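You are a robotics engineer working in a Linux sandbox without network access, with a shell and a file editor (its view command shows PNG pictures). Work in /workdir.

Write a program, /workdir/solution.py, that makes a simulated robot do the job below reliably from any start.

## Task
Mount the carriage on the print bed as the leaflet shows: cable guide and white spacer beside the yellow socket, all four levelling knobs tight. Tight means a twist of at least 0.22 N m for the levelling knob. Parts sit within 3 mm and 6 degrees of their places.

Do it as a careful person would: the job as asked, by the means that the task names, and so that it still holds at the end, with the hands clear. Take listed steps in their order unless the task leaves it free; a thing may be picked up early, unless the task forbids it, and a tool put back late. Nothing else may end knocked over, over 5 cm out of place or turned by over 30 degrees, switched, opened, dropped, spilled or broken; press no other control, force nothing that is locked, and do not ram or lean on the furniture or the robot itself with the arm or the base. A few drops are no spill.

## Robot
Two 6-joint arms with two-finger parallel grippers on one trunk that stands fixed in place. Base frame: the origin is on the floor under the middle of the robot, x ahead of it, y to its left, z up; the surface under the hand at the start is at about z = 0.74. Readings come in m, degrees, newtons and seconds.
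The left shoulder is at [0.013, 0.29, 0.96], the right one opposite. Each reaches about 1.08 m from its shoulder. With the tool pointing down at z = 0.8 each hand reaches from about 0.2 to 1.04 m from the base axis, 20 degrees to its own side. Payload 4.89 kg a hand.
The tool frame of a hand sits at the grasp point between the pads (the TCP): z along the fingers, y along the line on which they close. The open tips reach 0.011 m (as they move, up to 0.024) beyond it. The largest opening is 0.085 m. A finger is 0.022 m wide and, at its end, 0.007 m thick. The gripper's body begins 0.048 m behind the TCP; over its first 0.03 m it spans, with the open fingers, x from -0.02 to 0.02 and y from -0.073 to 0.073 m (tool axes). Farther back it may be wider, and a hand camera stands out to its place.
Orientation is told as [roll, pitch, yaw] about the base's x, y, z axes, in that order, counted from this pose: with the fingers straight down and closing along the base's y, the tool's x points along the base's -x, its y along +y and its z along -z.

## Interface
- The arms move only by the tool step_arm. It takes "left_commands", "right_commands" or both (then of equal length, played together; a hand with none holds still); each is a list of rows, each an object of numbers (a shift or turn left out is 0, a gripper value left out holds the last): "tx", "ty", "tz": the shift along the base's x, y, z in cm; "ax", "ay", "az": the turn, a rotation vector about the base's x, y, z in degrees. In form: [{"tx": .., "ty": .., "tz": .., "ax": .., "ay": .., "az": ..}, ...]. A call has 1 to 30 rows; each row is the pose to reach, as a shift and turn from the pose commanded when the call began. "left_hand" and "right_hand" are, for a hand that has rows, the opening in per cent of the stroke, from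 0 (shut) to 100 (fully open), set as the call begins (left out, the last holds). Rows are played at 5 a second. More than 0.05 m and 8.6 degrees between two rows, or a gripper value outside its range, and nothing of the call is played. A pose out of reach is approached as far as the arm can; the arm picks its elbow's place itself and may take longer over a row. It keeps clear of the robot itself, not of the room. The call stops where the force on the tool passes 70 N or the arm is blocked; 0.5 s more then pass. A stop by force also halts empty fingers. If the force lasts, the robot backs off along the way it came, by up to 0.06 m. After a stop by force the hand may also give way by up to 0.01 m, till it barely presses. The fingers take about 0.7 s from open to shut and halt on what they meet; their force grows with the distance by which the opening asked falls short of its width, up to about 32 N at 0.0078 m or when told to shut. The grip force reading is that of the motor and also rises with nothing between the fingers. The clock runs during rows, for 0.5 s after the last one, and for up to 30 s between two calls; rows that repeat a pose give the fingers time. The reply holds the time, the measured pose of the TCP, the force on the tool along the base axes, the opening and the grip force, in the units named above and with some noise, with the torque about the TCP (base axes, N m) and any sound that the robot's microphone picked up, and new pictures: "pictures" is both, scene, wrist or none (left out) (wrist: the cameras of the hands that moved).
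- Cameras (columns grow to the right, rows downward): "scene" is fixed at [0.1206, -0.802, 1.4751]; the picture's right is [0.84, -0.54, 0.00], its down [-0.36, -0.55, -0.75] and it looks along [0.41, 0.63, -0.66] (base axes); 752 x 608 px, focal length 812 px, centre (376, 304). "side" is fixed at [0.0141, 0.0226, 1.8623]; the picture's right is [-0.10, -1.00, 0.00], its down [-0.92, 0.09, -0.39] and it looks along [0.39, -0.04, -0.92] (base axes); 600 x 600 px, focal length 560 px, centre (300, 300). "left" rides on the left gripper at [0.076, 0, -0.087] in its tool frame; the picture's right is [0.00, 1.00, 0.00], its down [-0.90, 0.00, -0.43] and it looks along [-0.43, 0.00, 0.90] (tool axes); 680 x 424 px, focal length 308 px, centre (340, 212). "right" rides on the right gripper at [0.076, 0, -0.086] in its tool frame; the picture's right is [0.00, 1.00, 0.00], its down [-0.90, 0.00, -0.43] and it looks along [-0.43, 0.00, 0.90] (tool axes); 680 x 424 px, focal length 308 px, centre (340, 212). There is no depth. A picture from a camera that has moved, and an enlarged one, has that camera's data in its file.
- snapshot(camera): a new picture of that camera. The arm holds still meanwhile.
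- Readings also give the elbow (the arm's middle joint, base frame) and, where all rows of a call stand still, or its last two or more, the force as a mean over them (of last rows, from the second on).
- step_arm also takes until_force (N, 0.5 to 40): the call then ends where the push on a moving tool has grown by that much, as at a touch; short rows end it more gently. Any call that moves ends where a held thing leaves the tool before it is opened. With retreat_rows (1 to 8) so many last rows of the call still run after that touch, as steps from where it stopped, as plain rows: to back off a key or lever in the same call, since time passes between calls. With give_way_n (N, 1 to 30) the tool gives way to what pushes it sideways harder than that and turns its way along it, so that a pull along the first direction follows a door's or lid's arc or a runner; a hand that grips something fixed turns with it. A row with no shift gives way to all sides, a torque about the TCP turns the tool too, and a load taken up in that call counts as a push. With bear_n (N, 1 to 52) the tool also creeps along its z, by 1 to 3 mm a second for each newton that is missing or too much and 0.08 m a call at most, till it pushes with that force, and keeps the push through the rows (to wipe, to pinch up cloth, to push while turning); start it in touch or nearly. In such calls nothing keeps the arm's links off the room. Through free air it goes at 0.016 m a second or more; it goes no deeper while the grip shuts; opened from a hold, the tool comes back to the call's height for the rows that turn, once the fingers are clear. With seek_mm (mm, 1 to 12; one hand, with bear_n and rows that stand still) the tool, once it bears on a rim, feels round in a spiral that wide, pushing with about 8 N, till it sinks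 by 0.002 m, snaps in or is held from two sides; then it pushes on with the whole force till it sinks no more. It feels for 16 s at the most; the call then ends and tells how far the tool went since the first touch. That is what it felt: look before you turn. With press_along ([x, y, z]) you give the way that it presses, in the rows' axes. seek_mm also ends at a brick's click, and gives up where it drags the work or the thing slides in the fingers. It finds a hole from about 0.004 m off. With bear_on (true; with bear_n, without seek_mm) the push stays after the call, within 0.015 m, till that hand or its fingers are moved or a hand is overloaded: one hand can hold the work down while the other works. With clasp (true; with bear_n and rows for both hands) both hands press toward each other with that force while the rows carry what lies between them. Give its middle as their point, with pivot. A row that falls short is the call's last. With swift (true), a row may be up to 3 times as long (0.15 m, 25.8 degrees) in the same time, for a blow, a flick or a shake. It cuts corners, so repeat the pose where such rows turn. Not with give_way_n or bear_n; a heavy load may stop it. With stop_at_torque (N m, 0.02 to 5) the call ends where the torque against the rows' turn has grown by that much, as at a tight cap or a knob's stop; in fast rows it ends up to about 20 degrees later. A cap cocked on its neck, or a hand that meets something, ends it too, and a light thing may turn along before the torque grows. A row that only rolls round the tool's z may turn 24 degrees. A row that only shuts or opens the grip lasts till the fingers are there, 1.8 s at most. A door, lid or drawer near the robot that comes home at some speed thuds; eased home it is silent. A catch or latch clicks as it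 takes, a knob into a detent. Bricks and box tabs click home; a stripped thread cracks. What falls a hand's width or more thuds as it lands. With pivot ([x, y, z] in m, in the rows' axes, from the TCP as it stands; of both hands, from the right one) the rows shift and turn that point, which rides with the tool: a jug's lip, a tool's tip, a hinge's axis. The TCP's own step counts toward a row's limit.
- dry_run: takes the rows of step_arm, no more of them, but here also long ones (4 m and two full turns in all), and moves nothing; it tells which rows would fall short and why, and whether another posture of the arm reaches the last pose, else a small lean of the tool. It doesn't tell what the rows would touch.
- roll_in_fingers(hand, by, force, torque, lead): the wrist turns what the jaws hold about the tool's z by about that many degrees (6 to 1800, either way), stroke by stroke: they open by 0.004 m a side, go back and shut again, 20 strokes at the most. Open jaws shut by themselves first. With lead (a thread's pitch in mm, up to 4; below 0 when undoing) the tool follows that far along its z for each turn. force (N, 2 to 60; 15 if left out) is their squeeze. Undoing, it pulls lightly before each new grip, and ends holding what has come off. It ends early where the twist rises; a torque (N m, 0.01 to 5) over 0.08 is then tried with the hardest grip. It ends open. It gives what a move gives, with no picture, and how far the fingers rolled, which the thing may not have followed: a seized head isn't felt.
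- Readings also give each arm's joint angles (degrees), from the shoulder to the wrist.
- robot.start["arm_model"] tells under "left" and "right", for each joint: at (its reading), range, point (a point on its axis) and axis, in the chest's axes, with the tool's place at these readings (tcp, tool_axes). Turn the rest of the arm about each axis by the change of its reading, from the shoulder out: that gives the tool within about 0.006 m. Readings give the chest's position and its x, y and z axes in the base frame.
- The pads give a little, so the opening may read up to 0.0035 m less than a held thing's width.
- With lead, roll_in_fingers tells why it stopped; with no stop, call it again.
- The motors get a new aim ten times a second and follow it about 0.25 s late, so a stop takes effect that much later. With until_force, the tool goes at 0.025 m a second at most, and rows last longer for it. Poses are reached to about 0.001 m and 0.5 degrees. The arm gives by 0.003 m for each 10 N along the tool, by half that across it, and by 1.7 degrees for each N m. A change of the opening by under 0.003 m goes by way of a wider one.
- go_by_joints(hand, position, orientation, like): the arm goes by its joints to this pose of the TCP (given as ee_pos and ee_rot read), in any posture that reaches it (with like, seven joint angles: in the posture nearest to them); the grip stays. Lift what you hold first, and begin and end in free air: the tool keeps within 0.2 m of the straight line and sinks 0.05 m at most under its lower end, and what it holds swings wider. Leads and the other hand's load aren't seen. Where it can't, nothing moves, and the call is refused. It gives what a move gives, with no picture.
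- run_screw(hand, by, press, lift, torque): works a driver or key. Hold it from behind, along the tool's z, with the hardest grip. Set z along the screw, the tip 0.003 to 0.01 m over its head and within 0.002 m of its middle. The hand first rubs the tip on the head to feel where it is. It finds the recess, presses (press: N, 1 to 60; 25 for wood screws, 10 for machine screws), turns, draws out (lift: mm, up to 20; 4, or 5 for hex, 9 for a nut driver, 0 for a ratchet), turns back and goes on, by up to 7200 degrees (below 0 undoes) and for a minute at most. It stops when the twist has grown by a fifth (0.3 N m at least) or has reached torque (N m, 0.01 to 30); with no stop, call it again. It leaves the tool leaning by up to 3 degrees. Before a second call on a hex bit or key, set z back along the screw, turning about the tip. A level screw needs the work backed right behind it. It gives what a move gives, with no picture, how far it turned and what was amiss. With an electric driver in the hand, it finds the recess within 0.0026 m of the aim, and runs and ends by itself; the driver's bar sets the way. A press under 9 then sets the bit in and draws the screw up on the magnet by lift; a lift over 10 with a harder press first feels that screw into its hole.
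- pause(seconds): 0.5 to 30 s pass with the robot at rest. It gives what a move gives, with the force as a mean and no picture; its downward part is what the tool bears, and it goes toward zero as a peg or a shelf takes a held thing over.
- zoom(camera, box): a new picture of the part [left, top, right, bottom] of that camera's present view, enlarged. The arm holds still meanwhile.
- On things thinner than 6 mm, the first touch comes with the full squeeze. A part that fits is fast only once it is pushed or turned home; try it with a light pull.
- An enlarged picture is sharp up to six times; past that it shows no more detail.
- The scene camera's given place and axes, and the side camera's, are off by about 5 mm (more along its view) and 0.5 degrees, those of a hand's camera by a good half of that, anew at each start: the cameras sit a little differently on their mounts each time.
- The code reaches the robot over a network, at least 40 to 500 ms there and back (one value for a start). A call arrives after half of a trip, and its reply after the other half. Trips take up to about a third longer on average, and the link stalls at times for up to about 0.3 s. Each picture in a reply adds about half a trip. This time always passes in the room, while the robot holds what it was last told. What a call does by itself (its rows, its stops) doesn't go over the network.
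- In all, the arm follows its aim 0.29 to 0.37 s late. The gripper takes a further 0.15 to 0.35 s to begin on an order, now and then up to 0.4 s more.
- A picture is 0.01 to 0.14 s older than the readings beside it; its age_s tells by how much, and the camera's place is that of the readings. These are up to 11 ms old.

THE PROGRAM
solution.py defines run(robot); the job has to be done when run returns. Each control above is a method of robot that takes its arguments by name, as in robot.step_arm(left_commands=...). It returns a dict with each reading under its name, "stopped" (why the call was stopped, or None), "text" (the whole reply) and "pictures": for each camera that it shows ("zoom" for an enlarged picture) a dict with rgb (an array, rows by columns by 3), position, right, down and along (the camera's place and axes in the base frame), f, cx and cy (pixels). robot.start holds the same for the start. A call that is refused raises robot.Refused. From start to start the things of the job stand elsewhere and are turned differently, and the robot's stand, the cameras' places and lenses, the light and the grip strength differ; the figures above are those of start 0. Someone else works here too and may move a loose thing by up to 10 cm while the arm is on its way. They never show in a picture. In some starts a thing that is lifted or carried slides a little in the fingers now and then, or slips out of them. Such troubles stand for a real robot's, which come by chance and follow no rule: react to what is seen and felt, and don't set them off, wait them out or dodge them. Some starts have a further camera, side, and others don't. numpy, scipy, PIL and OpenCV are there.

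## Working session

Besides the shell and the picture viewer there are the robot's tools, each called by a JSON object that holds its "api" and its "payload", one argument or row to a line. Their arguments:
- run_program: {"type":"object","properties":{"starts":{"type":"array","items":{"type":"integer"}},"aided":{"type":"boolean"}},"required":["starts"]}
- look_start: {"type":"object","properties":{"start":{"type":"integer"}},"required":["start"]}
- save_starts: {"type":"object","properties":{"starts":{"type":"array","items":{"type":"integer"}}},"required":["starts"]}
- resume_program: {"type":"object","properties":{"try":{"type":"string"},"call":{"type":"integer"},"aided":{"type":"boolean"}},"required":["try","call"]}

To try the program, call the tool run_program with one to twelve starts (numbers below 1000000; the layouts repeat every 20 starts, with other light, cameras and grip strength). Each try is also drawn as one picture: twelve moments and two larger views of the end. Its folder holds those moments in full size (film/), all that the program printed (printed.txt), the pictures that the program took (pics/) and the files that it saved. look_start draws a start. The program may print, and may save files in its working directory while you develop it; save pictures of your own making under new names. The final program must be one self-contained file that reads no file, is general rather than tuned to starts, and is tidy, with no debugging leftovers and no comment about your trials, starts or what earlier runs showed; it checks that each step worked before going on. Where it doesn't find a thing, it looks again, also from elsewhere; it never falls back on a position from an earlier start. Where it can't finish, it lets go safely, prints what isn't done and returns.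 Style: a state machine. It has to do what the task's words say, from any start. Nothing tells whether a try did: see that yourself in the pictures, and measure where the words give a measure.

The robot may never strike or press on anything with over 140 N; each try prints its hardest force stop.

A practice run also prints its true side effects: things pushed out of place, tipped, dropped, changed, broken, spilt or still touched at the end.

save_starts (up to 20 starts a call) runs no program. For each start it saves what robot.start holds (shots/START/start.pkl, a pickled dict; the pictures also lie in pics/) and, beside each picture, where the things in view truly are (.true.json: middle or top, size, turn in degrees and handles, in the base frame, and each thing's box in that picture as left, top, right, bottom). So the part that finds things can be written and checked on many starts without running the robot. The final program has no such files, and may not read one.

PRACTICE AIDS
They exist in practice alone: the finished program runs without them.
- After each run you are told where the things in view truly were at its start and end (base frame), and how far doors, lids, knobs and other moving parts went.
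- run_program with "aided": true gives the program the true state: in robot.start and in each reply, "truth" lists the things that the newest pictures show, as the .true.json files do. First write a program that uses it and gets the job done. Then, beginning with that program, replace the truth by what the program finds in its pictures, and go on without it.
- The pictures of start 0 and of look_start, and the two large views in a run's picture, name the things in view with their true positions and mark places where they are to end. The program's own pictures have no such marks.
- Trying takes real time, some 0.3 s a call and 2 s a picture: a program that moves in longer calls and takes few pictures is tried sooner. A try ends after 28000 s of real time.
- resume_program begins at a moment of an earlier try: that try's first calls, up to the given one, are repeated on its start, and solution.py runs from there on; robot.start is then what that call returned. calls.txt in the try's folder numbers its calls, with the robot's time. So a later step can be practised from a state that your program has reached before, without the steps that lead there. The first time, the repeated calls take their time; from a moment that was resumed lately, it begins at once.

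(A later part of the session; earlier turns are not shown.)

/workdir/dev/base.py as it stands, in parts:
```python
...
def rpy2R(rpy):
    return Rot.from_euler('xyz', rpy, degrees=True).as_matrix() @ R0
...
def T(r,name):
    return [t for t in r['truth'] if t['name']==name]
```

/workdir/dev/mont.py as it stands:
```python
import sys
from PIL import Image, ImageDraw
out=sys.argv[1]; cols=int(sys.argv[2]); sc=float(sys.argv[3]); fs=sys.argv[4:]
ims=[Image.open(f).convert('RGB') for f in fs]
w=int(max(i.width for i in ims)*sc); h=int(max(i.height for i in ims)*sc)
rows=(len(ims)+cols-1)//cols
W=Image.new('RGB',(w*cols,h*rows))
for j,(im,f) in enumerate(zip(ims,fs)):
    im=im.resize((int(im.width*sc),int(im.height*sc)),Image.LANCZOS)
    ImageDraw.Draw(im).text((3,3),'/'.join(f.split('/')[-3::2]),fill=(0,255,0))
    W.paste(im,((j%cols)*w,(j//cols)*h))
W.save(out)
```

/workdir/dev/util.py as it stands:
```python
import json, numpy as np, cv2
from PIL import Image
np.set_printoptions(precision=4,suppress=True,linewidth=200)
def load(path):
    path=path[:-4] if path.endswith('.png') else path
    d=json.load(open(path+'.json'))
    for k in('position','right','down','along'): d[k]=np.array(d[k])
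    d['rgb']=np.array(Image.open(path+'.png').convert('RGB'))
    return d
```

View /tmp/m2.png

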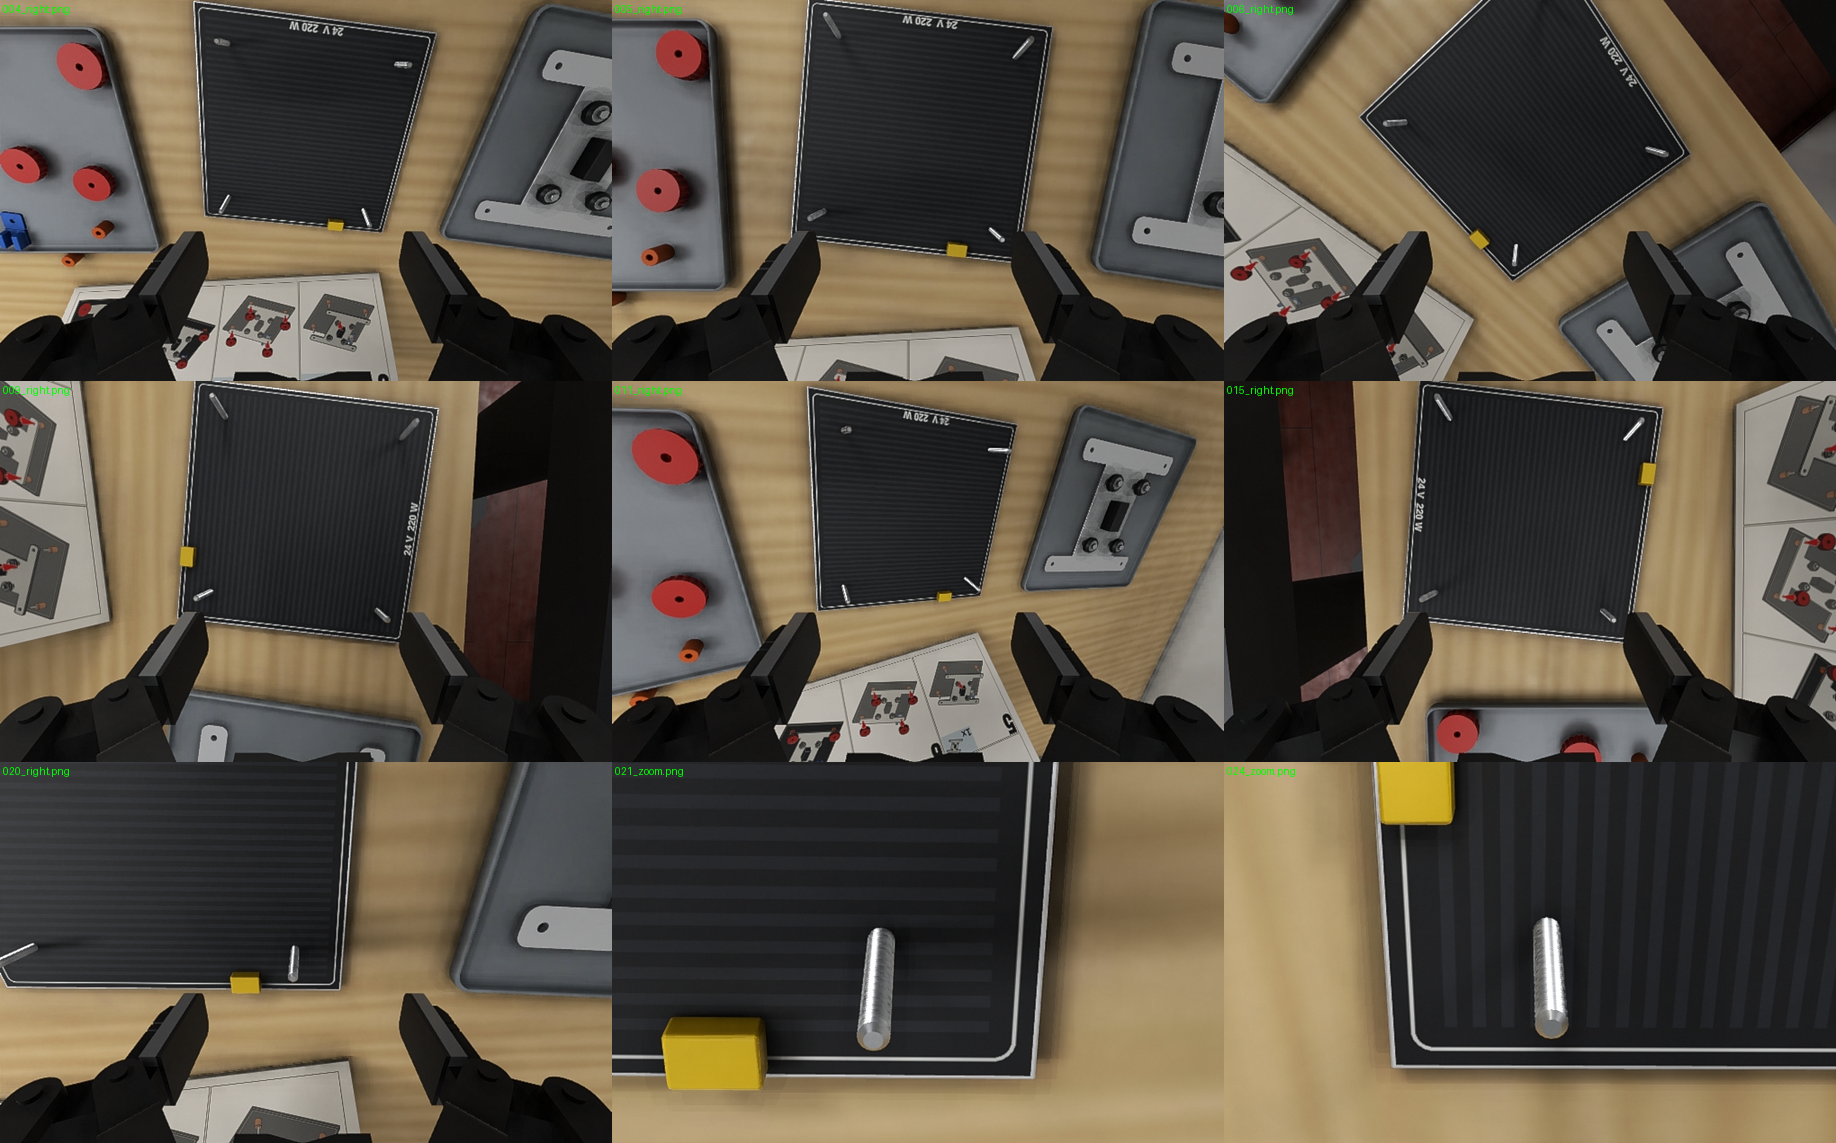

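```bash
cd /workdir; cat > dev/fit1.py <<'E'
import sys; sys.path.insert(0,'dev')
from base import *; from util import *
import re
from scipy.optimize import least_squares
from scipy.ndimage import map_coordinates, gaussian_filter
L=open('runs/004_start3/printed.txt').read().split('\n')[:10]
V=[]
M=Rot.from_euler('y',-25.47,degrees=True).as_matrix()@np.array([[0,1,0],[-1,0,0],[0,0,1]]).T
for n,l in zip((4,5,6,8,9,11,12,14,15,17),L):
    a=re.findall(r'\[([^\]]*)\]',l); pos=np.array(eval(a[1])); Rt=rpy2R(eval(a[2]))
    p=load(f'runs/004_start3/pics/{n:03d}_right'); p['R']=np.array([p['right'],p['down'],p['along']]).T
    p['R2']=Rt@M; p['pos2']=pos+Rt@[0.0763,0.0002,-0.0873]
    V.append(p)
for n in ('020_right','022_right','021_zoom','024_zoom'):
    p=load('runs/004_start3/pics/'+n); p['R']=np.array([p['right'],p['down'],p['along']]).T; p['R2']=p['R']; p['pos2']=p['position']; V.append(p)
for p in V: p['g']=gaussian_filter(p['rgb'].astype(float).min(2),0.6)
def proj(p,P,c,alt=False):
    R=p['R2' if alt else 'R']; o=p['pos2' if alt else 'position']
    q=((P-o)@R-c[:3])@Rot.from_rotvec(c[3:6]).as_matrix()
    u=q[:,:2]/q[:,2:]
    u=u*(1+c[6]+c[7]*(u**2).sum(1,keepdims=True))
    return u*p['f']+[p['cx'],p['cy']]
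t=np.linspace(-0.095,0.095,40)
def model(b):
    h=b[4]; P=[];T=[]
    for k in range(4):
        a=b[2]+k*np.pi/2; n=np.array([np.cos(a),np.sin(a),0]); tt=np.array([-n[1],n[0],0])
        P.append(np.array([b[0],b[1],b[3]])+h*n+t[:,None]*tt); T.append(np.tile(n,(len(t),1)))
    return np.vstack(P),np.vstack(T)
x=np.r_[0.397,0.171,np.radians(-96),0.744,0.1055,np.zeros(8)]
def measure(p,x,rng):
    P,N=model(x[:5]); s=np.arange(-rng,rng+1e-9,0.0001)
    Q=P[:,None]+s[None,:,None]*N[:,None]
    def samp(Q):
        u=proj(p,Q.reshape(-1,3),x[5:])-0.5
        return map_coordinates(p['g'],[u[:,1],u[:,0]],order=1,cval=np.nan).reshape(Q.shape[:2])
    c=samp(Q); a=samp(Q+0.002*N[:,None]); b=samp(Q-0.002*N[:,None]); b2=samp(Q-0.004*N[:,None])
    sc=c-np.maximum(np.maximum(a,b),b2)
    sc=np.nan_to_num(sc,nan=-99); c2=np.nan_to_num(c,nan=0)
    j=sc.argmax(1); ok=(sc.max(1)>20)&(j>2)&(j<len(s)-3)
    out=[]
    for i in np.where(ok)[0]:
        w=np.clip(c2[i]-0.6*c2[i,j[i]],0,None)*(abs(s-s[j[i]])<0.0015)
        out.append(P[i]+N[i]*(w@s/w.sum()))
    return np.where(ok)[0],proj(p,np.array(out).reshape(-1,3),x[5:])
def res(x,obs,alt=False,per=False):
    P,N=model(x[:5]); T=np.cross([0,0,1],N); r=[]
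    for p,(i,u) in zip(V,obs):
        a=proj(p,P[i],x[5:],alt); d=proj(p,P[i]+0.001*T[i],x[5:],alt)-a; d/=np.linalg.norm(d,axis=1,keepdims=True)
        r.append(((u-a)[:,0]*d[:,1]-(u-a)[:,1]*d[:,0])*308/p['f'])
    return r if per else np.concatenate(r)
for rng in (0.006,0.004,0.002,0.002):
    obs=[measure(p,x,rng) for p in V]
    x[:11]=least_squares(lambda y:res(np.r_[y,x[11:]],obs),x[:11],loss='cauchy',f_scale=0.3,x_scale=0.001).x
    print(x[:5]*[1e3,1e3,57.3,1e3,1e3],x[5:8]*1e3,np.degrees(x[8:11]),np.median(abs(res(x,obs))),[len(o[0]) for o in obs])
print([round(float(np.median(abs(r))),2) for r in res(x,obs,per=True)])
for alt in (False,True):
    y=least_squares(lambda y:res(y,obs,alt),x,loss='cauchy',f_scale=0.3,x_scale=0.001).x
    print(y[:5]*[1e3,1e3,57.3,1e3,1e3],y[5:8]*1e3,np.degrees(y[8:11]),y[11:],np.median(abs(res(y,obs,alt))))
# per view bed pose
for k,p in enumerate(V):
    f=lambda y:res(np.r_[y,x[3:]],obs,per=True)[k]
    y=least_squares(f,x[:3],loss='cauchy',f_scale=0.3,x_scale=0.001).x
    print(k,(y-x[:3])*[1e3,1e3,57.3],np.median(abs(f(y))))
pickle.dump(x,open('/tmp/x3.pkl','wb'))
E
python3 dev/fit1.py
```

```text
[397.2144 170.8595 -96.2875 747.7801 105.3245] [ 0.5206  1.7837 -0.3855] [ 0.201   0.1563 -0.0231] 0.14122044342596707 [146, 148, 135, 146, 150, 141, 133, 119, 150, 123, 61, 64, 21, 22]
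[397.2102 170.8661 -96.292  747.8163 105.3205] [ 0.5192  1.8141 -0.4025] [ 0.2059  0.1563 -0.0188] 0.1269071925833213 [140, 124, 130, 141, 143, 125, 127, 107, 134, 100, 60, 61, 20, 22]
[397.2109 170.8596 -96.2873 747.813  105.3218] [ 0.5244  1.8112 -0.3968] [ 0.2053  0.1565 -0.0245] 0.12242108465443145 [143, 143, 129, 142, 146, 131, 136, 115, 143, 108, 60, 62, 20, 23]
[397.2109 170.8596 -96.2873 747.8128 105.3216] [ 0.5244  1.8108 -0.3963] [ 0.2052  0.1565 -0.0245] 0.12241983530455236 [143, 143, 129, 142, 146, 131, 136, 115, 143, 108, 60, 62, 20, 23]
[0.15, 0.16, 0.12, 0.12, 0.13, 0.16, 0.12, 0.13, 0.13, 0.11, 0.09, 0.1, 0.04, 0.05]
[397.2086 170.8595 -96.2886 747.8092 105.3128] [ 0.5237  1.825  -0.1098] [ 0.2093  0.1566 -0.0233] [-0.0009 -0.0003] 0.12201104743981828
[397.1267 170.8085 -96.3391 747.0722 105.3569] [0.546  1.595  1.5801] [ 0.2346  0.13   -0.0027] [-0.0051 -0.0014] 0.1540795827158084
0 [ 0.1289 -0.0967 -0.0125] 0.12043257143170258
1 [-0.0956 -0.1493 -0.0068] 0.12398028905285623
2 [-0.0358  0.1613 -0.0023] 0.0405748081852649
3 [-0.042   0.0648 -0.0121] 0.11962255335463404
4 [ 0.0589 -0.0614  0.0097] 0.12578264370986292
5 [-0.0517 -0.151  -0.0492] 0.1339299549274246
6 [-0.0192  0.2074 -0.0088] 0.04279311902020677
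7 [ 0.0902 -0.0499 -0.0072] 0.09510121751274976
8 [-0.0098 -0.0108 -0.0056] 0.12775248600976025
9 [-0.0164  0.0162  0.0149] 0.1136772432181598
10 [ 0.0557 -0.0037  0.0106] 0.06754522081175587
11 [-0.0071  0.0145 -0.0059] 0.10336952559487848
12 [-0.0469 -0.0174  0.0218] 0.0070236717099825315
13 [-0.0076 -0.0024 -0.0273] 0.008805179599935735
```

```bash
cd /workdir; cat > dev/base.py <<'E'
import numpy as np, cv2, pickle, time
from scipy.spatial.transform import Rotation as Rot
R0 = np.diag([-1.0, 1.0, -1.0])
def rpy2R(rpy):
    return Rot.from_euler('xyz', rpy, degrees=True).as_matrix() @ R0
def down(yaw): return rpy2R([0,0,yaw])
def odd(r):
    return [l for l in r['text'].split('\n') if not l.startswith(('left_','right_','chest','time','left joints','right joints'))]
class Arm:
    def __init__(s, robot, side):
        s.robot=robot; s.side=side; s.last=robot.start
        s.p=np.array(robot.start[side+'_ee_pos']); s.R=rpy2R(robot.start[side+'_ee_rot'])
    def pos(s): return np.array(s.last[s.side+'_ee_pos'])
    def rot(s): return rpy2R(s.last[s.side+'_ee_rot'])
    def sync(s,r):
        s.last=r; s.p=s.pos(); s.R=s.rot()
    def move(s, p=None, R=None, hand=None, step=0.04, ang=8.0, hold=1, **kw):
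        p=s.p if p is None else np.array(p,float); R=s.R if R is None else R
        d=p-s.p; rv=Rot.from_matrix(R@s.R.T).as_rotvec(degrees=True)
        n=max(1,int(np.ceil(np.linalg.norm(d)/step)),int(np.ceil(np.linalg.norm(rv)/ang)))
        n=min(n,30-hold)
        rows=[]
        for i in list(range(1,n+1))+[n]*hold:
            f=i/n
            rows.append(dict(tx=d[0]*f*100,ty=d[1]*f*100,tz=d[2]*f*100,ax=rv[0]*f,ay=rv[1]*f,az=rv[2]*f))
        a={s.side+'_commands':rows}
        if hand is not None: a[s.side+'_hand']=hand
        s.last=s.robot.step_arm(**a,**kw)
        if odd(s.last): print('   >>',odd(s.last))
        if s.last['stopped']:
            s.p=s.pos(); s.R=s.rot()
        else:
            s.p=p; s.R=R
            if np.linalg.norm(s.pos()-p)>0.01: raise RuntimeError('off '+s.last['text'])
        return s.last
def T(r,name):
    return [t for t in r['truth'] if t['name']==name]
E
cat dev/base.py > solution.py; cat >> solution.py <<'E'
def brief(r,s='right'): return r['time'],r[s+'_ee_pos'],r[s+'_ee_rot'],r[s+'_ft_force'],r[s+'_ft_torque'],r[s+'_width'],r[s+'_grasp_force']
def run(robot):
    L=Arm(robot,'left'); Rr=Arm(robot,'right')
    st=robot.start
    bed=np.array(T(st,'heated print bed')[0]['centre']); car=np.array(T(st,'bed carriage')[0]['centre'])
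    L.move([0.4,0.6,1.05])
    for name,yaws in (('cable guide',(-9,81)),('short spacer',(0,60)),('tall spacer',(0,60)),('levelling knob',(0,60))):
        q=np.array(T(st,name)[0]['centre'])
        for yaw in yaws:
            r=Rr.move([q[0],q[1],0.80],down(yaw),hold=3); 
            r=robot.zoom(camera='right',box=[240,160,440,285])
    Rr.move([0.5,-0.42,0.82],down(0))
    for h in (100,55,35,20,0):
        r=Rr.move([0.5,-0.42,0.775],hand=h,hold=6,pictures='wrist'); print(h,brief(r))
        r=Rr.move([0.5,-0.42,0.745],step=0.002,until_force=2); print(brief(r))
        r=robot.pause(seconds=0.5); print(brief(r))
        r=Rr.move([0.5,-0.42,0.775])
    Rr.move([0.4,-0.5,0.95])
    L.move([car[0],car[1],0.95])
    for yaw,pitch,roll,z in ((0,0,0,0.95),(0,20,0,0.92),(90,0,0,0.95),(0,0,-20,0.95),(-90,20,0,0.92)):
        R=rpy2R([roll,pitch,yaw])
        target=np.array([bed[0],bed[1],0.744])
        ax=R@np.array([-0.25,0,0.97]); 
        cam=target-ax/abs(ax[2])*(z+0.087-0.744)
        p=cam-R@np.array([0.076,0,-0.087])
        r=L.move(p,R,hold=3,pictures='wrist')
    for yaw,z in ((-99,0.87),(-9,0.87),(81,0.87),(-9,0.80)):
        r=L.move([car[0],car[1],z]+down(yaw)[:,0]*(z-0.8)*0.0,down(yaw),hold=3,pictures='wrist')
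E
```

```text
(no output)
```

{"api": "run_program", "payload": {
  "starts": [3],
  "aided": true
}}

```text
start 3: the program ran to its end; ended at 119 s after 49 calls; force stops 0; side effects: none; picture: runs/005_start3/film.png
truly, at the start (base frame, m): heated print bed middle [0.397, 0.171, 0.761], turned -96.0 degrees; cable guide middle [0.512, -0.187, 0.751], turned -99.0 degrees; short spacer middle [0.299, -0.302, 0.747], turned -148.0 degrees; tall spacer middle [0.509, -0.073, 0.753], turned 101.0 degrees; tall spacer middle [0.555, -0.129, 0.749], turned 159.0 degrees; tall spacer middle [0.373, -0.331, 0.749], turned 3.0 degrees; bed carriage middle [0.419, 0.481, 0.755], turned -99.0 degrees; levelling knob middle [0.329, -0.035, 0.751], turned -170.0 degrees; levelling knob middle [0.319, -0.156, 0.751], turned -76.0 degrees; levelling knob middle [0.448, -0.063, 0.751], turned 146.0 degrees; levelling knob middle [0.426, -0.132, 0.751], turned -90.0 degrees; print bed leaflet middle [0.693, 0.068, 0.873], turned -87.0 degrees; print bed parts tray middle [0.419, 0.481, 0.746], turned -99.0 degrees; print bed fittings tray middle [0.421, -0.137, 0.746], turned -90.0 degrees
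truly, at the end (base frame, m): heated print bed middle [0.397, 0.171, 0.761], turned -96.0 degrees; cable guide middle [0.512, -0.187, 0.751], turned -99.0 degrees; short spacer middle [0.299, -0.302, 0.747], turned -148.0 degrees; tall spacer middle [0.509, -0.073, 0.753], turned 101.0 degrees; tall spacer middle [0.555, -0.129, 0.749], turned 159.0 degrees; tall spacer middle [0.373, -0.331, 0.749], turned 3.0 degrees; bed carriage middle [0.419, 0.481, 0.755], turned -99.0 degrees; levelling knob middle [0.329, -0.035, 0.751], turned -170.0 degrees; levelling knob middle [0.319, -0.156, 0.751], turned -76.0 degrees; levelling knob middle [0.448, -0.063, 0.751], turned 146.0 degrees; levelling knob middle [0.426, -0.132, 0.751], turned -90.0 degrees; print bed parts tray middle [0.419, 0.481, 0.746], turned -99.0 degrees; print bed fittings tray middle [0.421, -0.137, 0.746], turned -90.0 degrees
100 (39.5, [0.5007, -0.4195, 0.7751], [-0.1, 0.1, 0.1], [-0.4, -0.6, 0.5], [-0.01, -0.01, 0.0], 0.0851, 0.2)
   >> ["stopped in row 15 (right hand): the force on the tool changed by as much as was asked; the commanded pose now lies on the row's line, as far along as the tool got"]
(43.6, [0.5001, -0.42, 0.7507], [0.0, 0.1, 0.1], [0.9, 0.1, 1.2], [0.04, 0.0, 0.03], 0.0851, 0.2)
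(44.9, [0.5001, -0.42, 0.7508], [-0.1, 0.1, 0.1], [-0.4, 0.0, 0.6], [0.05, 0.02, -0.02], 0.0851, 0.1)
55 (49.2, [0.4999, -0.4202, 0.7745], [-0.1, 0.0, 0.1], [-0.8, 0.1, -0.1], [-0.01, 0.01, -0.02], 0.0473, 0.1)
   >> ["stopped in row 10 (right hand): the force on the tool changed by as much as was asked; the commanded pose now lies on the row's line, as far along as the tool got"]
(52.1, [0.5, -0.4202, 0.7612], [-0.1, 0.0, 0.1], [-0.8, 0.8, 0.4], [0.03, -0.04, -0.02], 0.0473, 0.3)
(53.4, [0.4999, -0.4201, 0.7612], [-0.1, 0.0, 0.1], [0.0, 0.5, 0.4], [0.03, 0.03, 0.01], 0.0473, 0.0)
35 (57.6, [0.5001, -0.42, 0.7756], [-0.1, 0.0, 0.1], [0.2, 0.6, 0.0], [0.02, 0.01, -0.01], 0.0303, 0.1)
   >> ["stopped in row 9 (right hand): the force on the tool changed by as much as was asked; the commanded pose now lies on the row's line, as far along as the tool got"]
(60.4, [0.5003, -0.4202, 0.7635], [-0.1, 0.0, 0.1], [0.1, 0.1, 0.9], [-0.01, -0.03, -0.01], 0.0303, 0.2)
(61.7, [0.4996, -0.4193, 0.7634], [-0.1, 0.0, 0.1], [0.7, -0.1, 0.1], [0.0, 0.02, 0.0], 0.0303, 0.1)
20 (65.9, [0.4995, -0.4194, 0.7747], [-0.1, 0.0, 0.1], [-0.7, -0.2, -0.1], [-0.04, 0.0, -0.02], 0.0173, 0.1)
   >> ["stopped in row 8 (right hand): the force on the tool changed by as much as was asked; the commanded pose now lies on the row's line, as far along as the tool got"]
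(68.5, [0.4995, -0.4195, 0.7642], [-0.1, 0.0, 0.1], [1.1, 0.6, 0.2], [0.0, -0.01, 0.02], 0.0173, 0.1)
(69.8, [0.4995, -0.4195, 0.7642], [-0.1, 0.0, 0.1], [0.1, -0.4, 0.2], [-0.02, -0.01, 0.02], 0.0173, 0.0)
0 (74.1, [0.4994, -0.4196, 0.7744], [-0.1, 0.0, 0.1], [-0.2, 0.4, 0.2], [0.01, 0.02, 0.01], 0.0, 23.0)
   >> ["stopped in row 8 (right hand): the force on the tool changed by as much as was asked; the commanded pose now lies on the row's line, as far along as the tool got"]
(76.7, [0.5001, -0.4198, 0.7639], [-0.1, 0.0, 0.1], [0.3, 1.4, 0.7], [0.02, 0.04, 0.01], 0.0, 22.4)
(78.0, [0.5001, -0.4198, 0.7639], [-0.1, 0.0, 0.1], [0.5, 0.1, -0.2], [-0.04, -0.02, 0.02], 0.0, 22.9)
```

```bash
cd /workdir; ls runs/005*/pics | grep png | tr '\n' ' '
```

```text
000_left.png 000_right.png 000_scene.png 000_side.png 004_zoom.png 006_zoom.png 009_zoom.png 011_zoom.png 014_zoom.png 016_zoom.png 019_zoom.png 021_zoom.png 024_right.png 029_right.png 035_right.png 040_right.png 046_right.png 054_left.png 056_left.png 057_left.png 059_left.png 060_left.png 062_left.png 063_left.png 065_left.png 066_left.png 
```

```bash
cd /workdir; cat >> dev/util.py <<'E'
from scipy.spatial.transform import Rotation as Rot
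def proj(p,P,c):
    R=np.array([p['right'],p['down'],p['along']]).T
    q=((P-p['position'])@R-c[:3])@Rot.from_rotvec(c[3:6]).as_matrix()
    return q[...,:2]/q[...,2:]*p['f']+[p['cx'],p['cy']]
def ortho(p,c,ctr,yaw,z,half,px,grid=0.005,gain=1.0):
    n=int(2*half/px); s=(np.arange(n)+0.5)*px-half
    X,Y=np.meshgrid(s,-s); a=np.radians(yaw)
    P=np.stack([ctr[0]+X*np.cos(a)-Y*np.sin(a),ctr[1]+X*np.sin(a)+Y*np.cos(a),np.full_like(X,z)],-1)
    u=(proj(p,P,c)-0.5).astype(np.float32)
    im=cv2.remap(p['rgb'],u[...,0],u[...,1],cv2.INTER_CUBIC)
    im=np.clip(255*(im/255.*gain)**0.7,0,255).astype(np.uint8)
    if grid:
        for g in np.arange(-int(half/grid),int(half/grid)+1):
            k=int(round((g*grid+half)/px-0.5))
            if 0<=k<n:
                im[k,::3]=(0,255,0) if g else (255,255,0); im[::3,k]=(0,255,0) if g else (255,255,0)
    return im
def tile(ims,cols,out):
    h=max(i.shape[0] for i in ims); w=max(i.shape[1] for i in ims); rows=(len(ims)+cols-1)//cols
    W=np.zeros((rows*h,cols*w,3),np.uint8)
    for j,i in enumerate(ims): W[j//cols*h:j//cols*h+i.shape[0],j%cols*w:j%cols*w+i.shape[1]]=i
    Image.fromarray(W).save(out)
E
cat > /tmp/a.py <<'E'
import sys; sys.path.insert(0,'dev')
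from util import *; import pickle
x=pickle.load(open('/tmp/x3.pkl','rb')); c=x[5:11]
D='runs/005_start3/pics/'
ims=[]
for z in (0.747,0.759):
  for n in ('004','006'):
    ims.append(ortho(load(D+n+'_zoom'),c,(0.512,-0.187),-99,z,0.03,0.000125))
for n,ctr,z in (('009',(0.299,-0.302),0.755),('011',(0.299,-0.302),0.755),('014',(0.509,-0.073),0.762),('016',(0.509,-0.073),0.762)):
    ims.append(ortho(load(D+n+'_zoom'),c,ctr,0,z,0.015,0.0000625))
for n in('019','021'): ims.append(ortho(load(D+n+'_zoom'),c,(0.329,-0.035),0,0.759,0.03,0.000125))
a=x[2]; st=x[:2]+np.array([[np.cos(a),-np.sin(a)],[np.sin(a),np.cos(a)]])@[-0.085,0.085]
for n in('021','024'): ims.append(ortho(load('runs/004_start3/pics/'+n+'_zoom'),c,st,np.degrees(a),0.783,0.0075,0.00003125,grid=0.001))
tile(ims,4,'/tmp/m.png')
E
python3 /tmp/a.py
```

```text
(no output)
```

View /tmp/m.png

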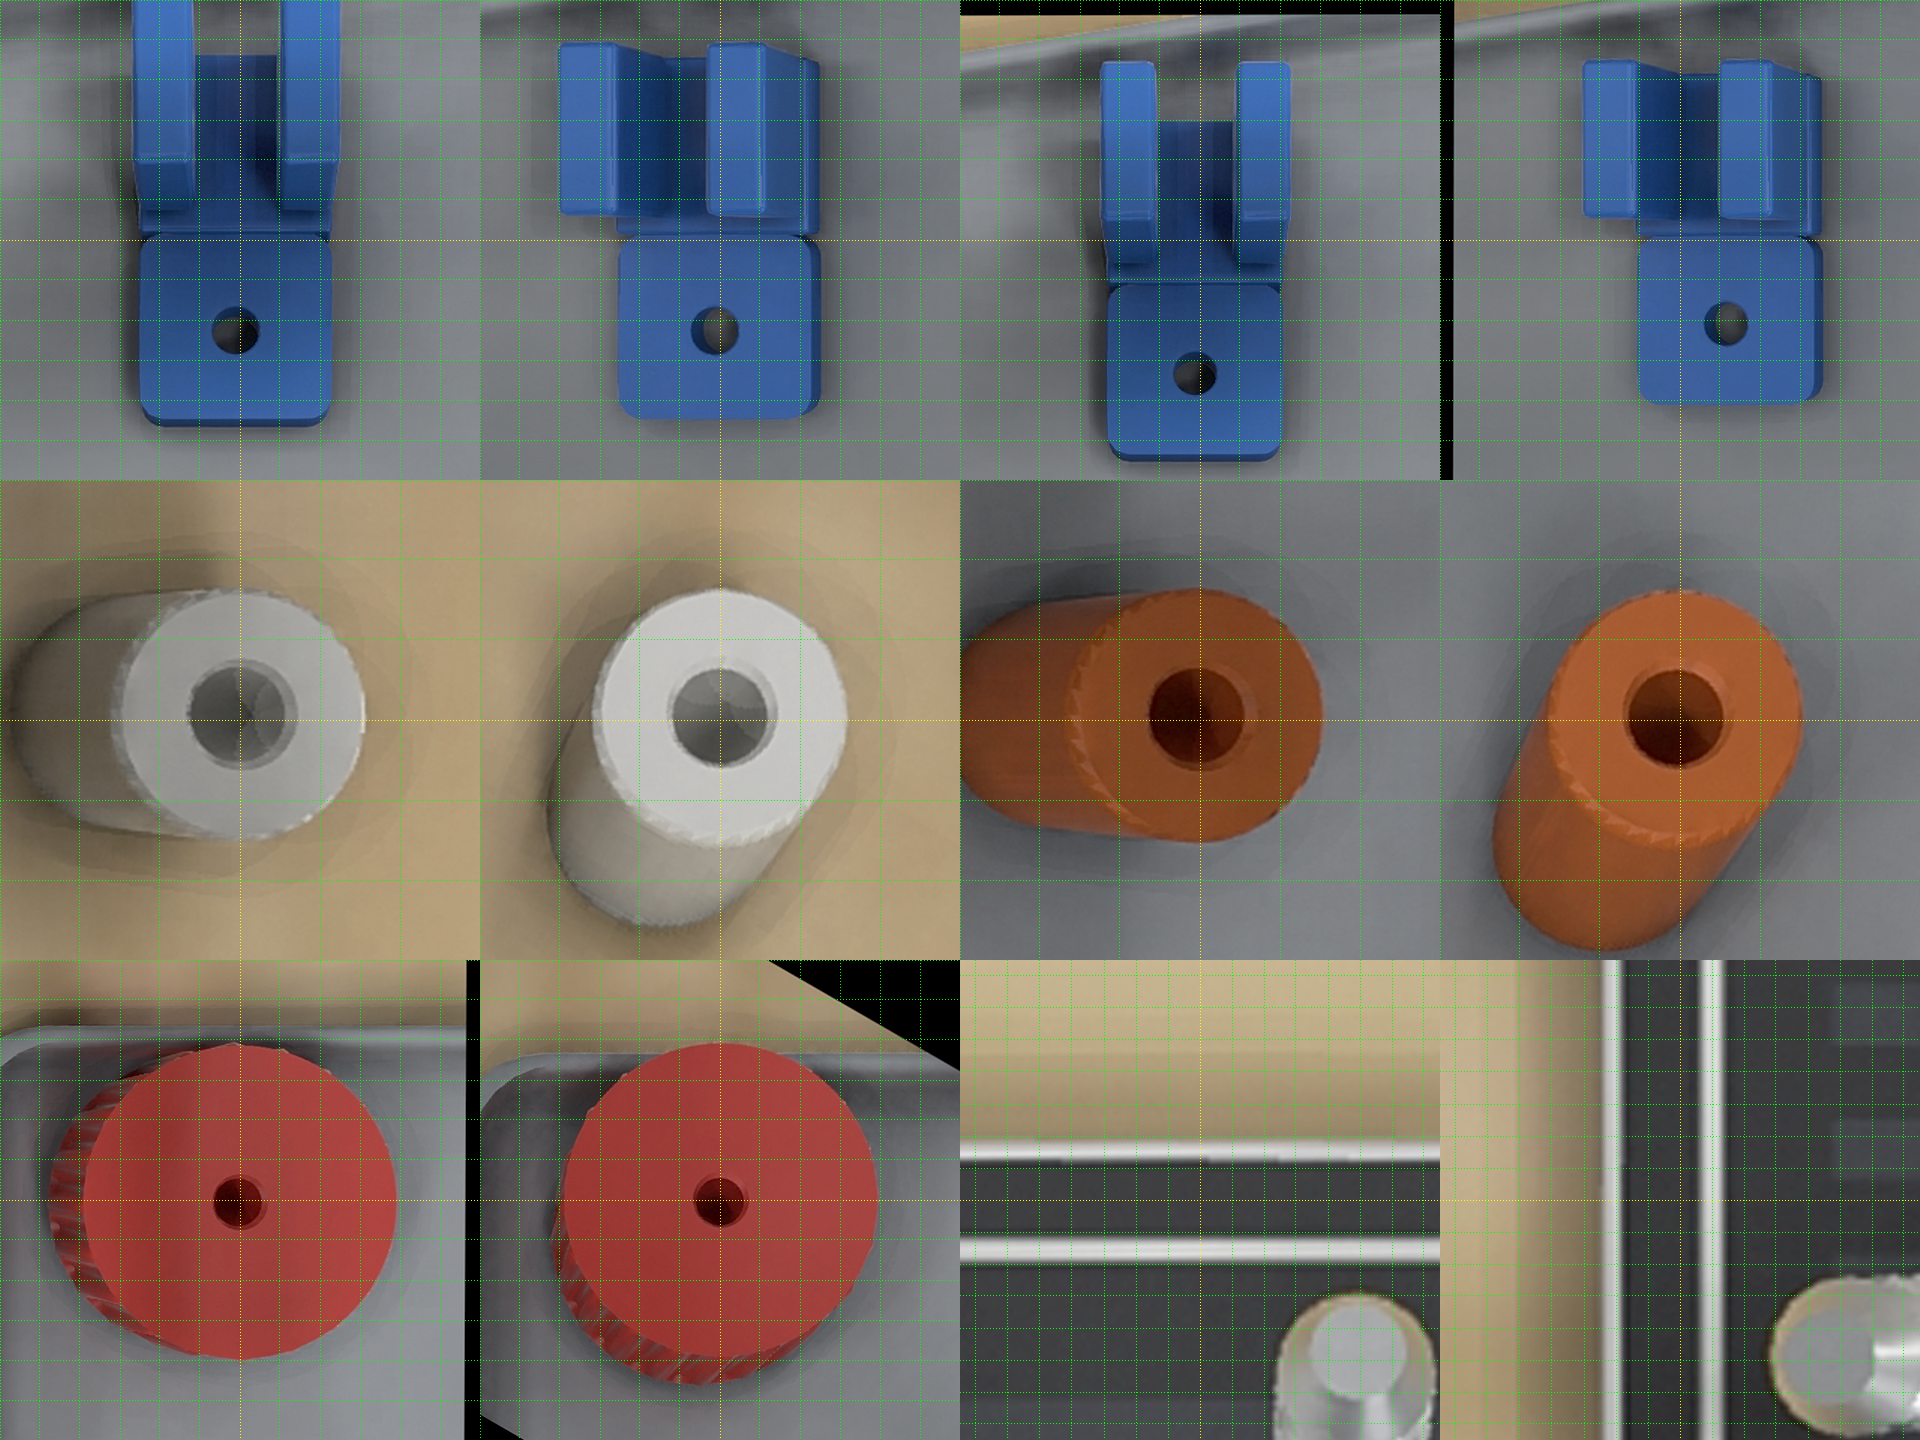

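```bash
cd /workdir; python3 - <<'E'
s=open('dev/fit1.py').read()
a=s.index("L=open("); b=s.index("for p in V: p['g']")
s=s[:a]+'''V=[]
for n in (54,56,57,59,60):
    p=load(f'runs/005_start3/pics/{n:03d}_left'); p['R']=np.array([p['right'],p['down'],p['along']]).T; p['R2']=p['R']; p['pos2']=p['position']; V.append(p)
'''+s[b:].replace('x3.pkl','x3l.pkl')
open('/tmp/fit2.py','w').write(s)
E
python3 /tmp/fit2.py
cat > /tmp/a.py <<'E'
import sys; sys.path.insert(0,'dev')
from util import *; import pickle
x=pickle.load(open('/tmp/x3l.pkl','rb')); c=x[5:11]
D='runs/005_start3/pics/'
ims=[]
for n in ('062','063'):
    ims.append(ortho(load(D+n+'_left'),c,(0.419,0.481),-99,0.748,0.1,0.00025,grid=0.01))
x=pickle.load(open('/tmp/x3.pkl','rb')); c2=x[5:11]
a=x[2]; st=x[:2]+np.array([[np.cos(a),-np.sin(a)],[np.sin(a),np.cos(a)]])@[-0.05,0.1]
ims.append(np.vstack([ortho(load('runs/004_start3/pics/'+n),c2,st,np.degrees(a),0.758,0.02,0.0001,grid=0.005) for n in('021_zoom','022_right')]))
tile(ims,3,'/tmp/m.png')
ims=[]
for n in ('062','063','065','066'):
    ims.append(ortho(load(D+n+'_left'),c,(0.419,0.481),-99,0.766,0.06,0.00025,grid=0.01,gain=2))
tile(ims,4,'/tmp/m2.png')
E
python3 /tmp/a.py
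```

```text
[397.2217 170.3136 -96.5698 747.5002 105.4521] [ 1.218  -2.8184  4.0553] [-0.136   0.4583  0.2125] 0.11482391825758478 [76, 110, 80, 81, 100]
[397.1714 170.3031 -96.8504 747.4987 105.367 ] [ 1.7533 -2.1852  4.7175] [0.024  0.3382 0.4367] 0.12065829709657985 [104, 120, 105, 58, 120]
[397.1622 170.3034 -96.9413 747.5326 105.4485] [ 1.7983 -2.1641  4.4746] [0.0189 0.3121 0.5264] 0.11872000683629641 [109, 140, 110, 72, 133]
[397.1626 170.3044 -96.9318 747.5272 105.4483] [ 1.809  -2.1573  4.4814] [0.0204 0.312  0.5165] 0.1182061464180622 [108, 140, 110, 72, 133]
[0.19, 0.12, 0.11, 0.09, 0.11]
[397.1606 170.3036 -96.9364 747.572  105.5192] [ 1.8101 -2.2165  4.5543] [-0.0024  0.3119  0.5211] [-0.0008 -0.0014] 0.11635423543879889
[397.1606 170.3036 -96.9364 747.572  105.5192] [ 1.8101 -2.2165  4.5543] [-0.0024  0.3119  0.5211] [-0.0008 -0.0014] 0.11635423543879889
0 [ 0.1569 -0.1556  0.0024] 0.09838889320459832
1 [ 0.0055  0.0269 -0.0151] 0.1122725810448637
2 [-0.1053 -0.0206  0.0243] 0.08373227942870487
3 [-0.0179  0.0791  0.0405] 0.07377251026603074
4 [-0.034   0.0504 -0.0271] 0.10923109536890681
```

View /tmp/m.png

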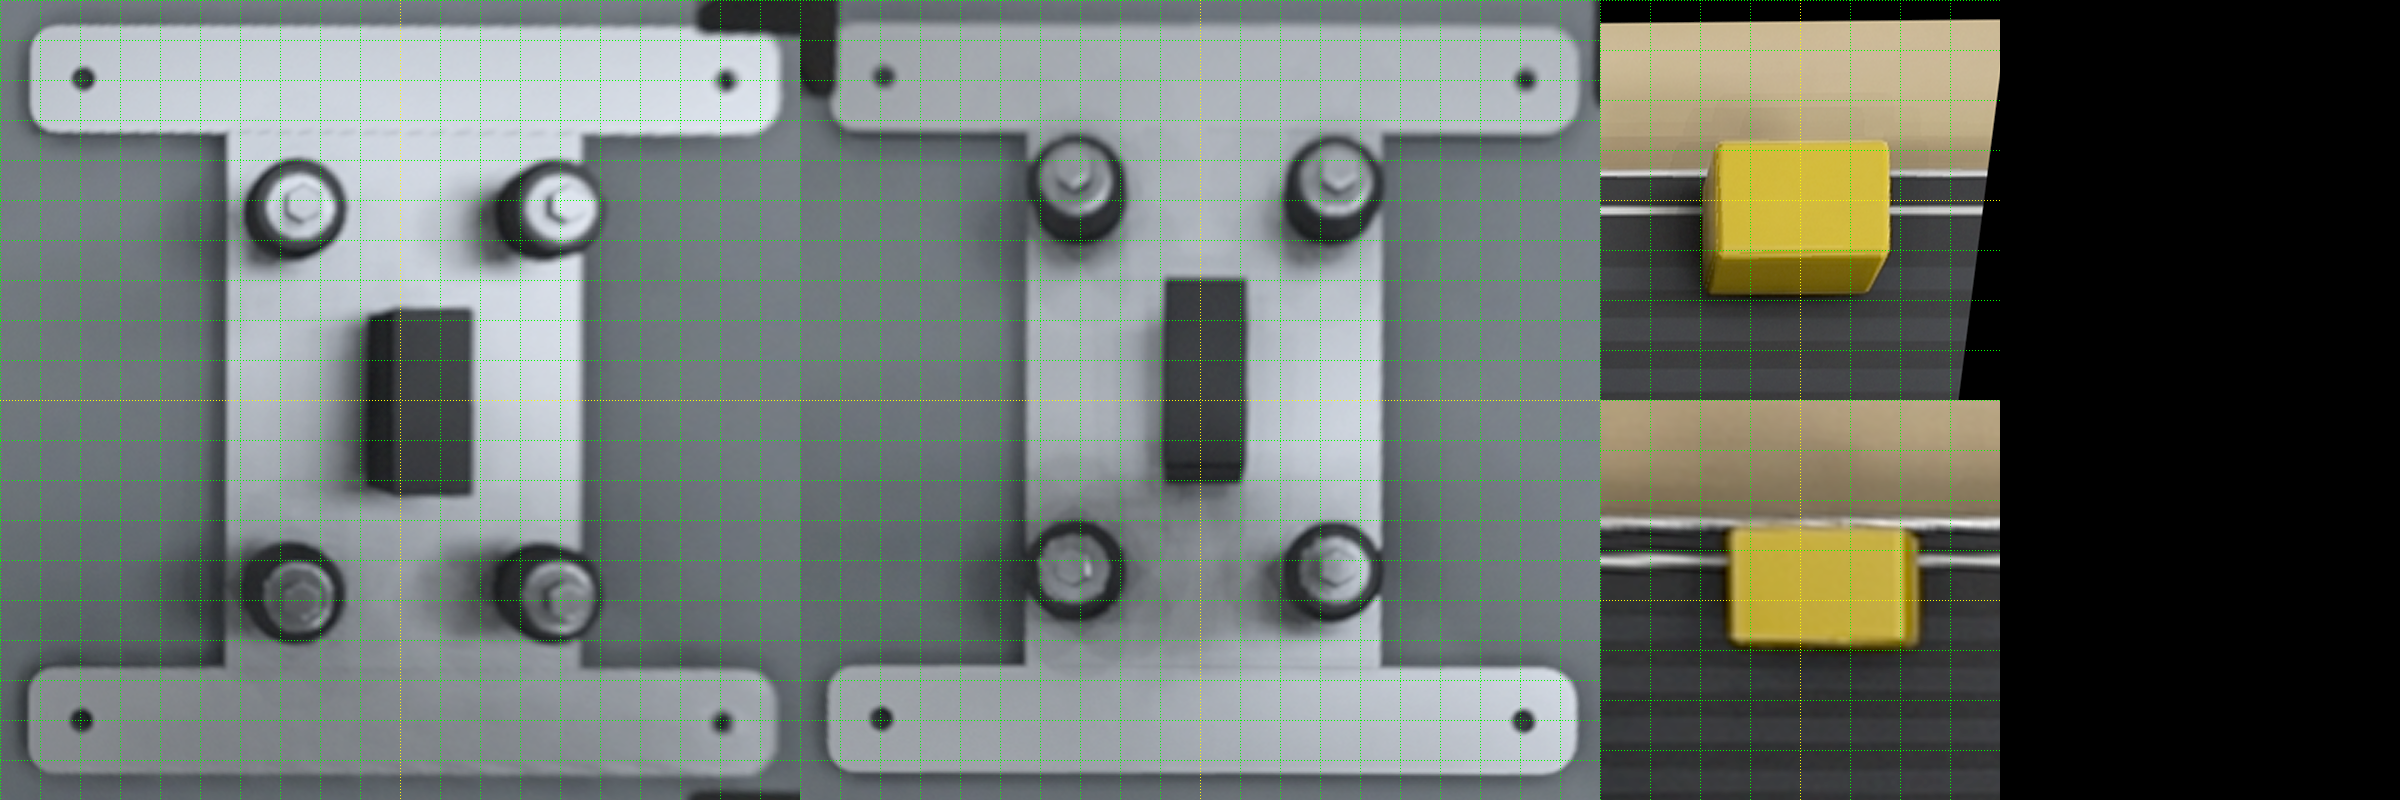

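View /tmp/m2.png

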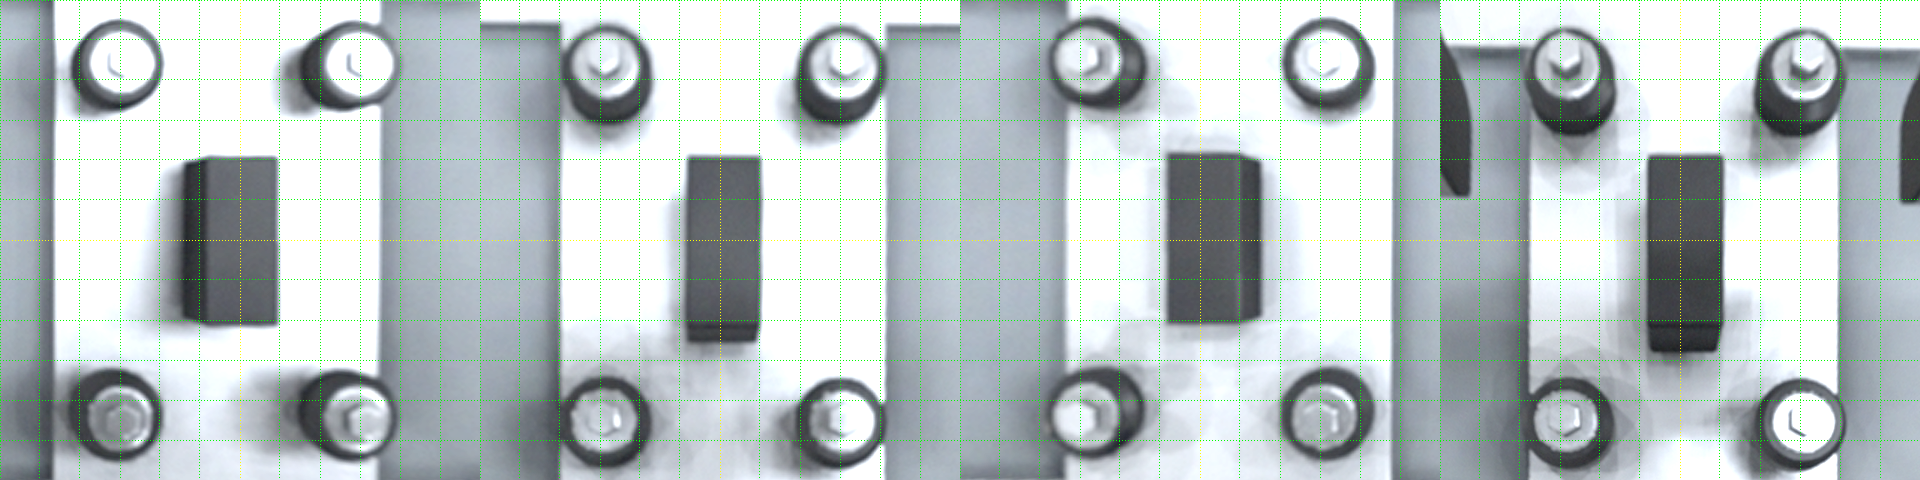

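```bash
cd /workdir; cat > /tmp/a.py <<'E'
import sys; sys.path.insert(0,'dev')
from util import *; import pickle
ims=[]
for i in (1,2,4,6,7,12,14,17):
    p=load(f'shots/{i}/pics/000_side')
    ims.append(ortho(p,np.zeros(6),(0.55,0.05),-90,0.74,0.95,0.004,grid=0.1))
tile(ims,4,'/tmp/m.png')
# leaflet sheet
x=pickle.load(open('/tmp/x3.pkl','rb')); c=x[5:11]
from scipy.optimize import least_squares
p=load('runs/003_start3/pics/005_zoom')
def sheet(q):
    a=np.radians(q[2]); X=np.array([np.cos(a),np.sin(a),0]); Y=np.array([-X[1],X[0],0])
    o=np.array([q[0],q[1],0.74])
    return o,X,Y
E
python3 /tmp/a.py; python3 dev/mont.py /tmp/m2.png 3 1 runs/005_start3/pics/0{24,29,35,40,46}_right.png shots/7/pics/000_right.png
```

```text
(no output)
```

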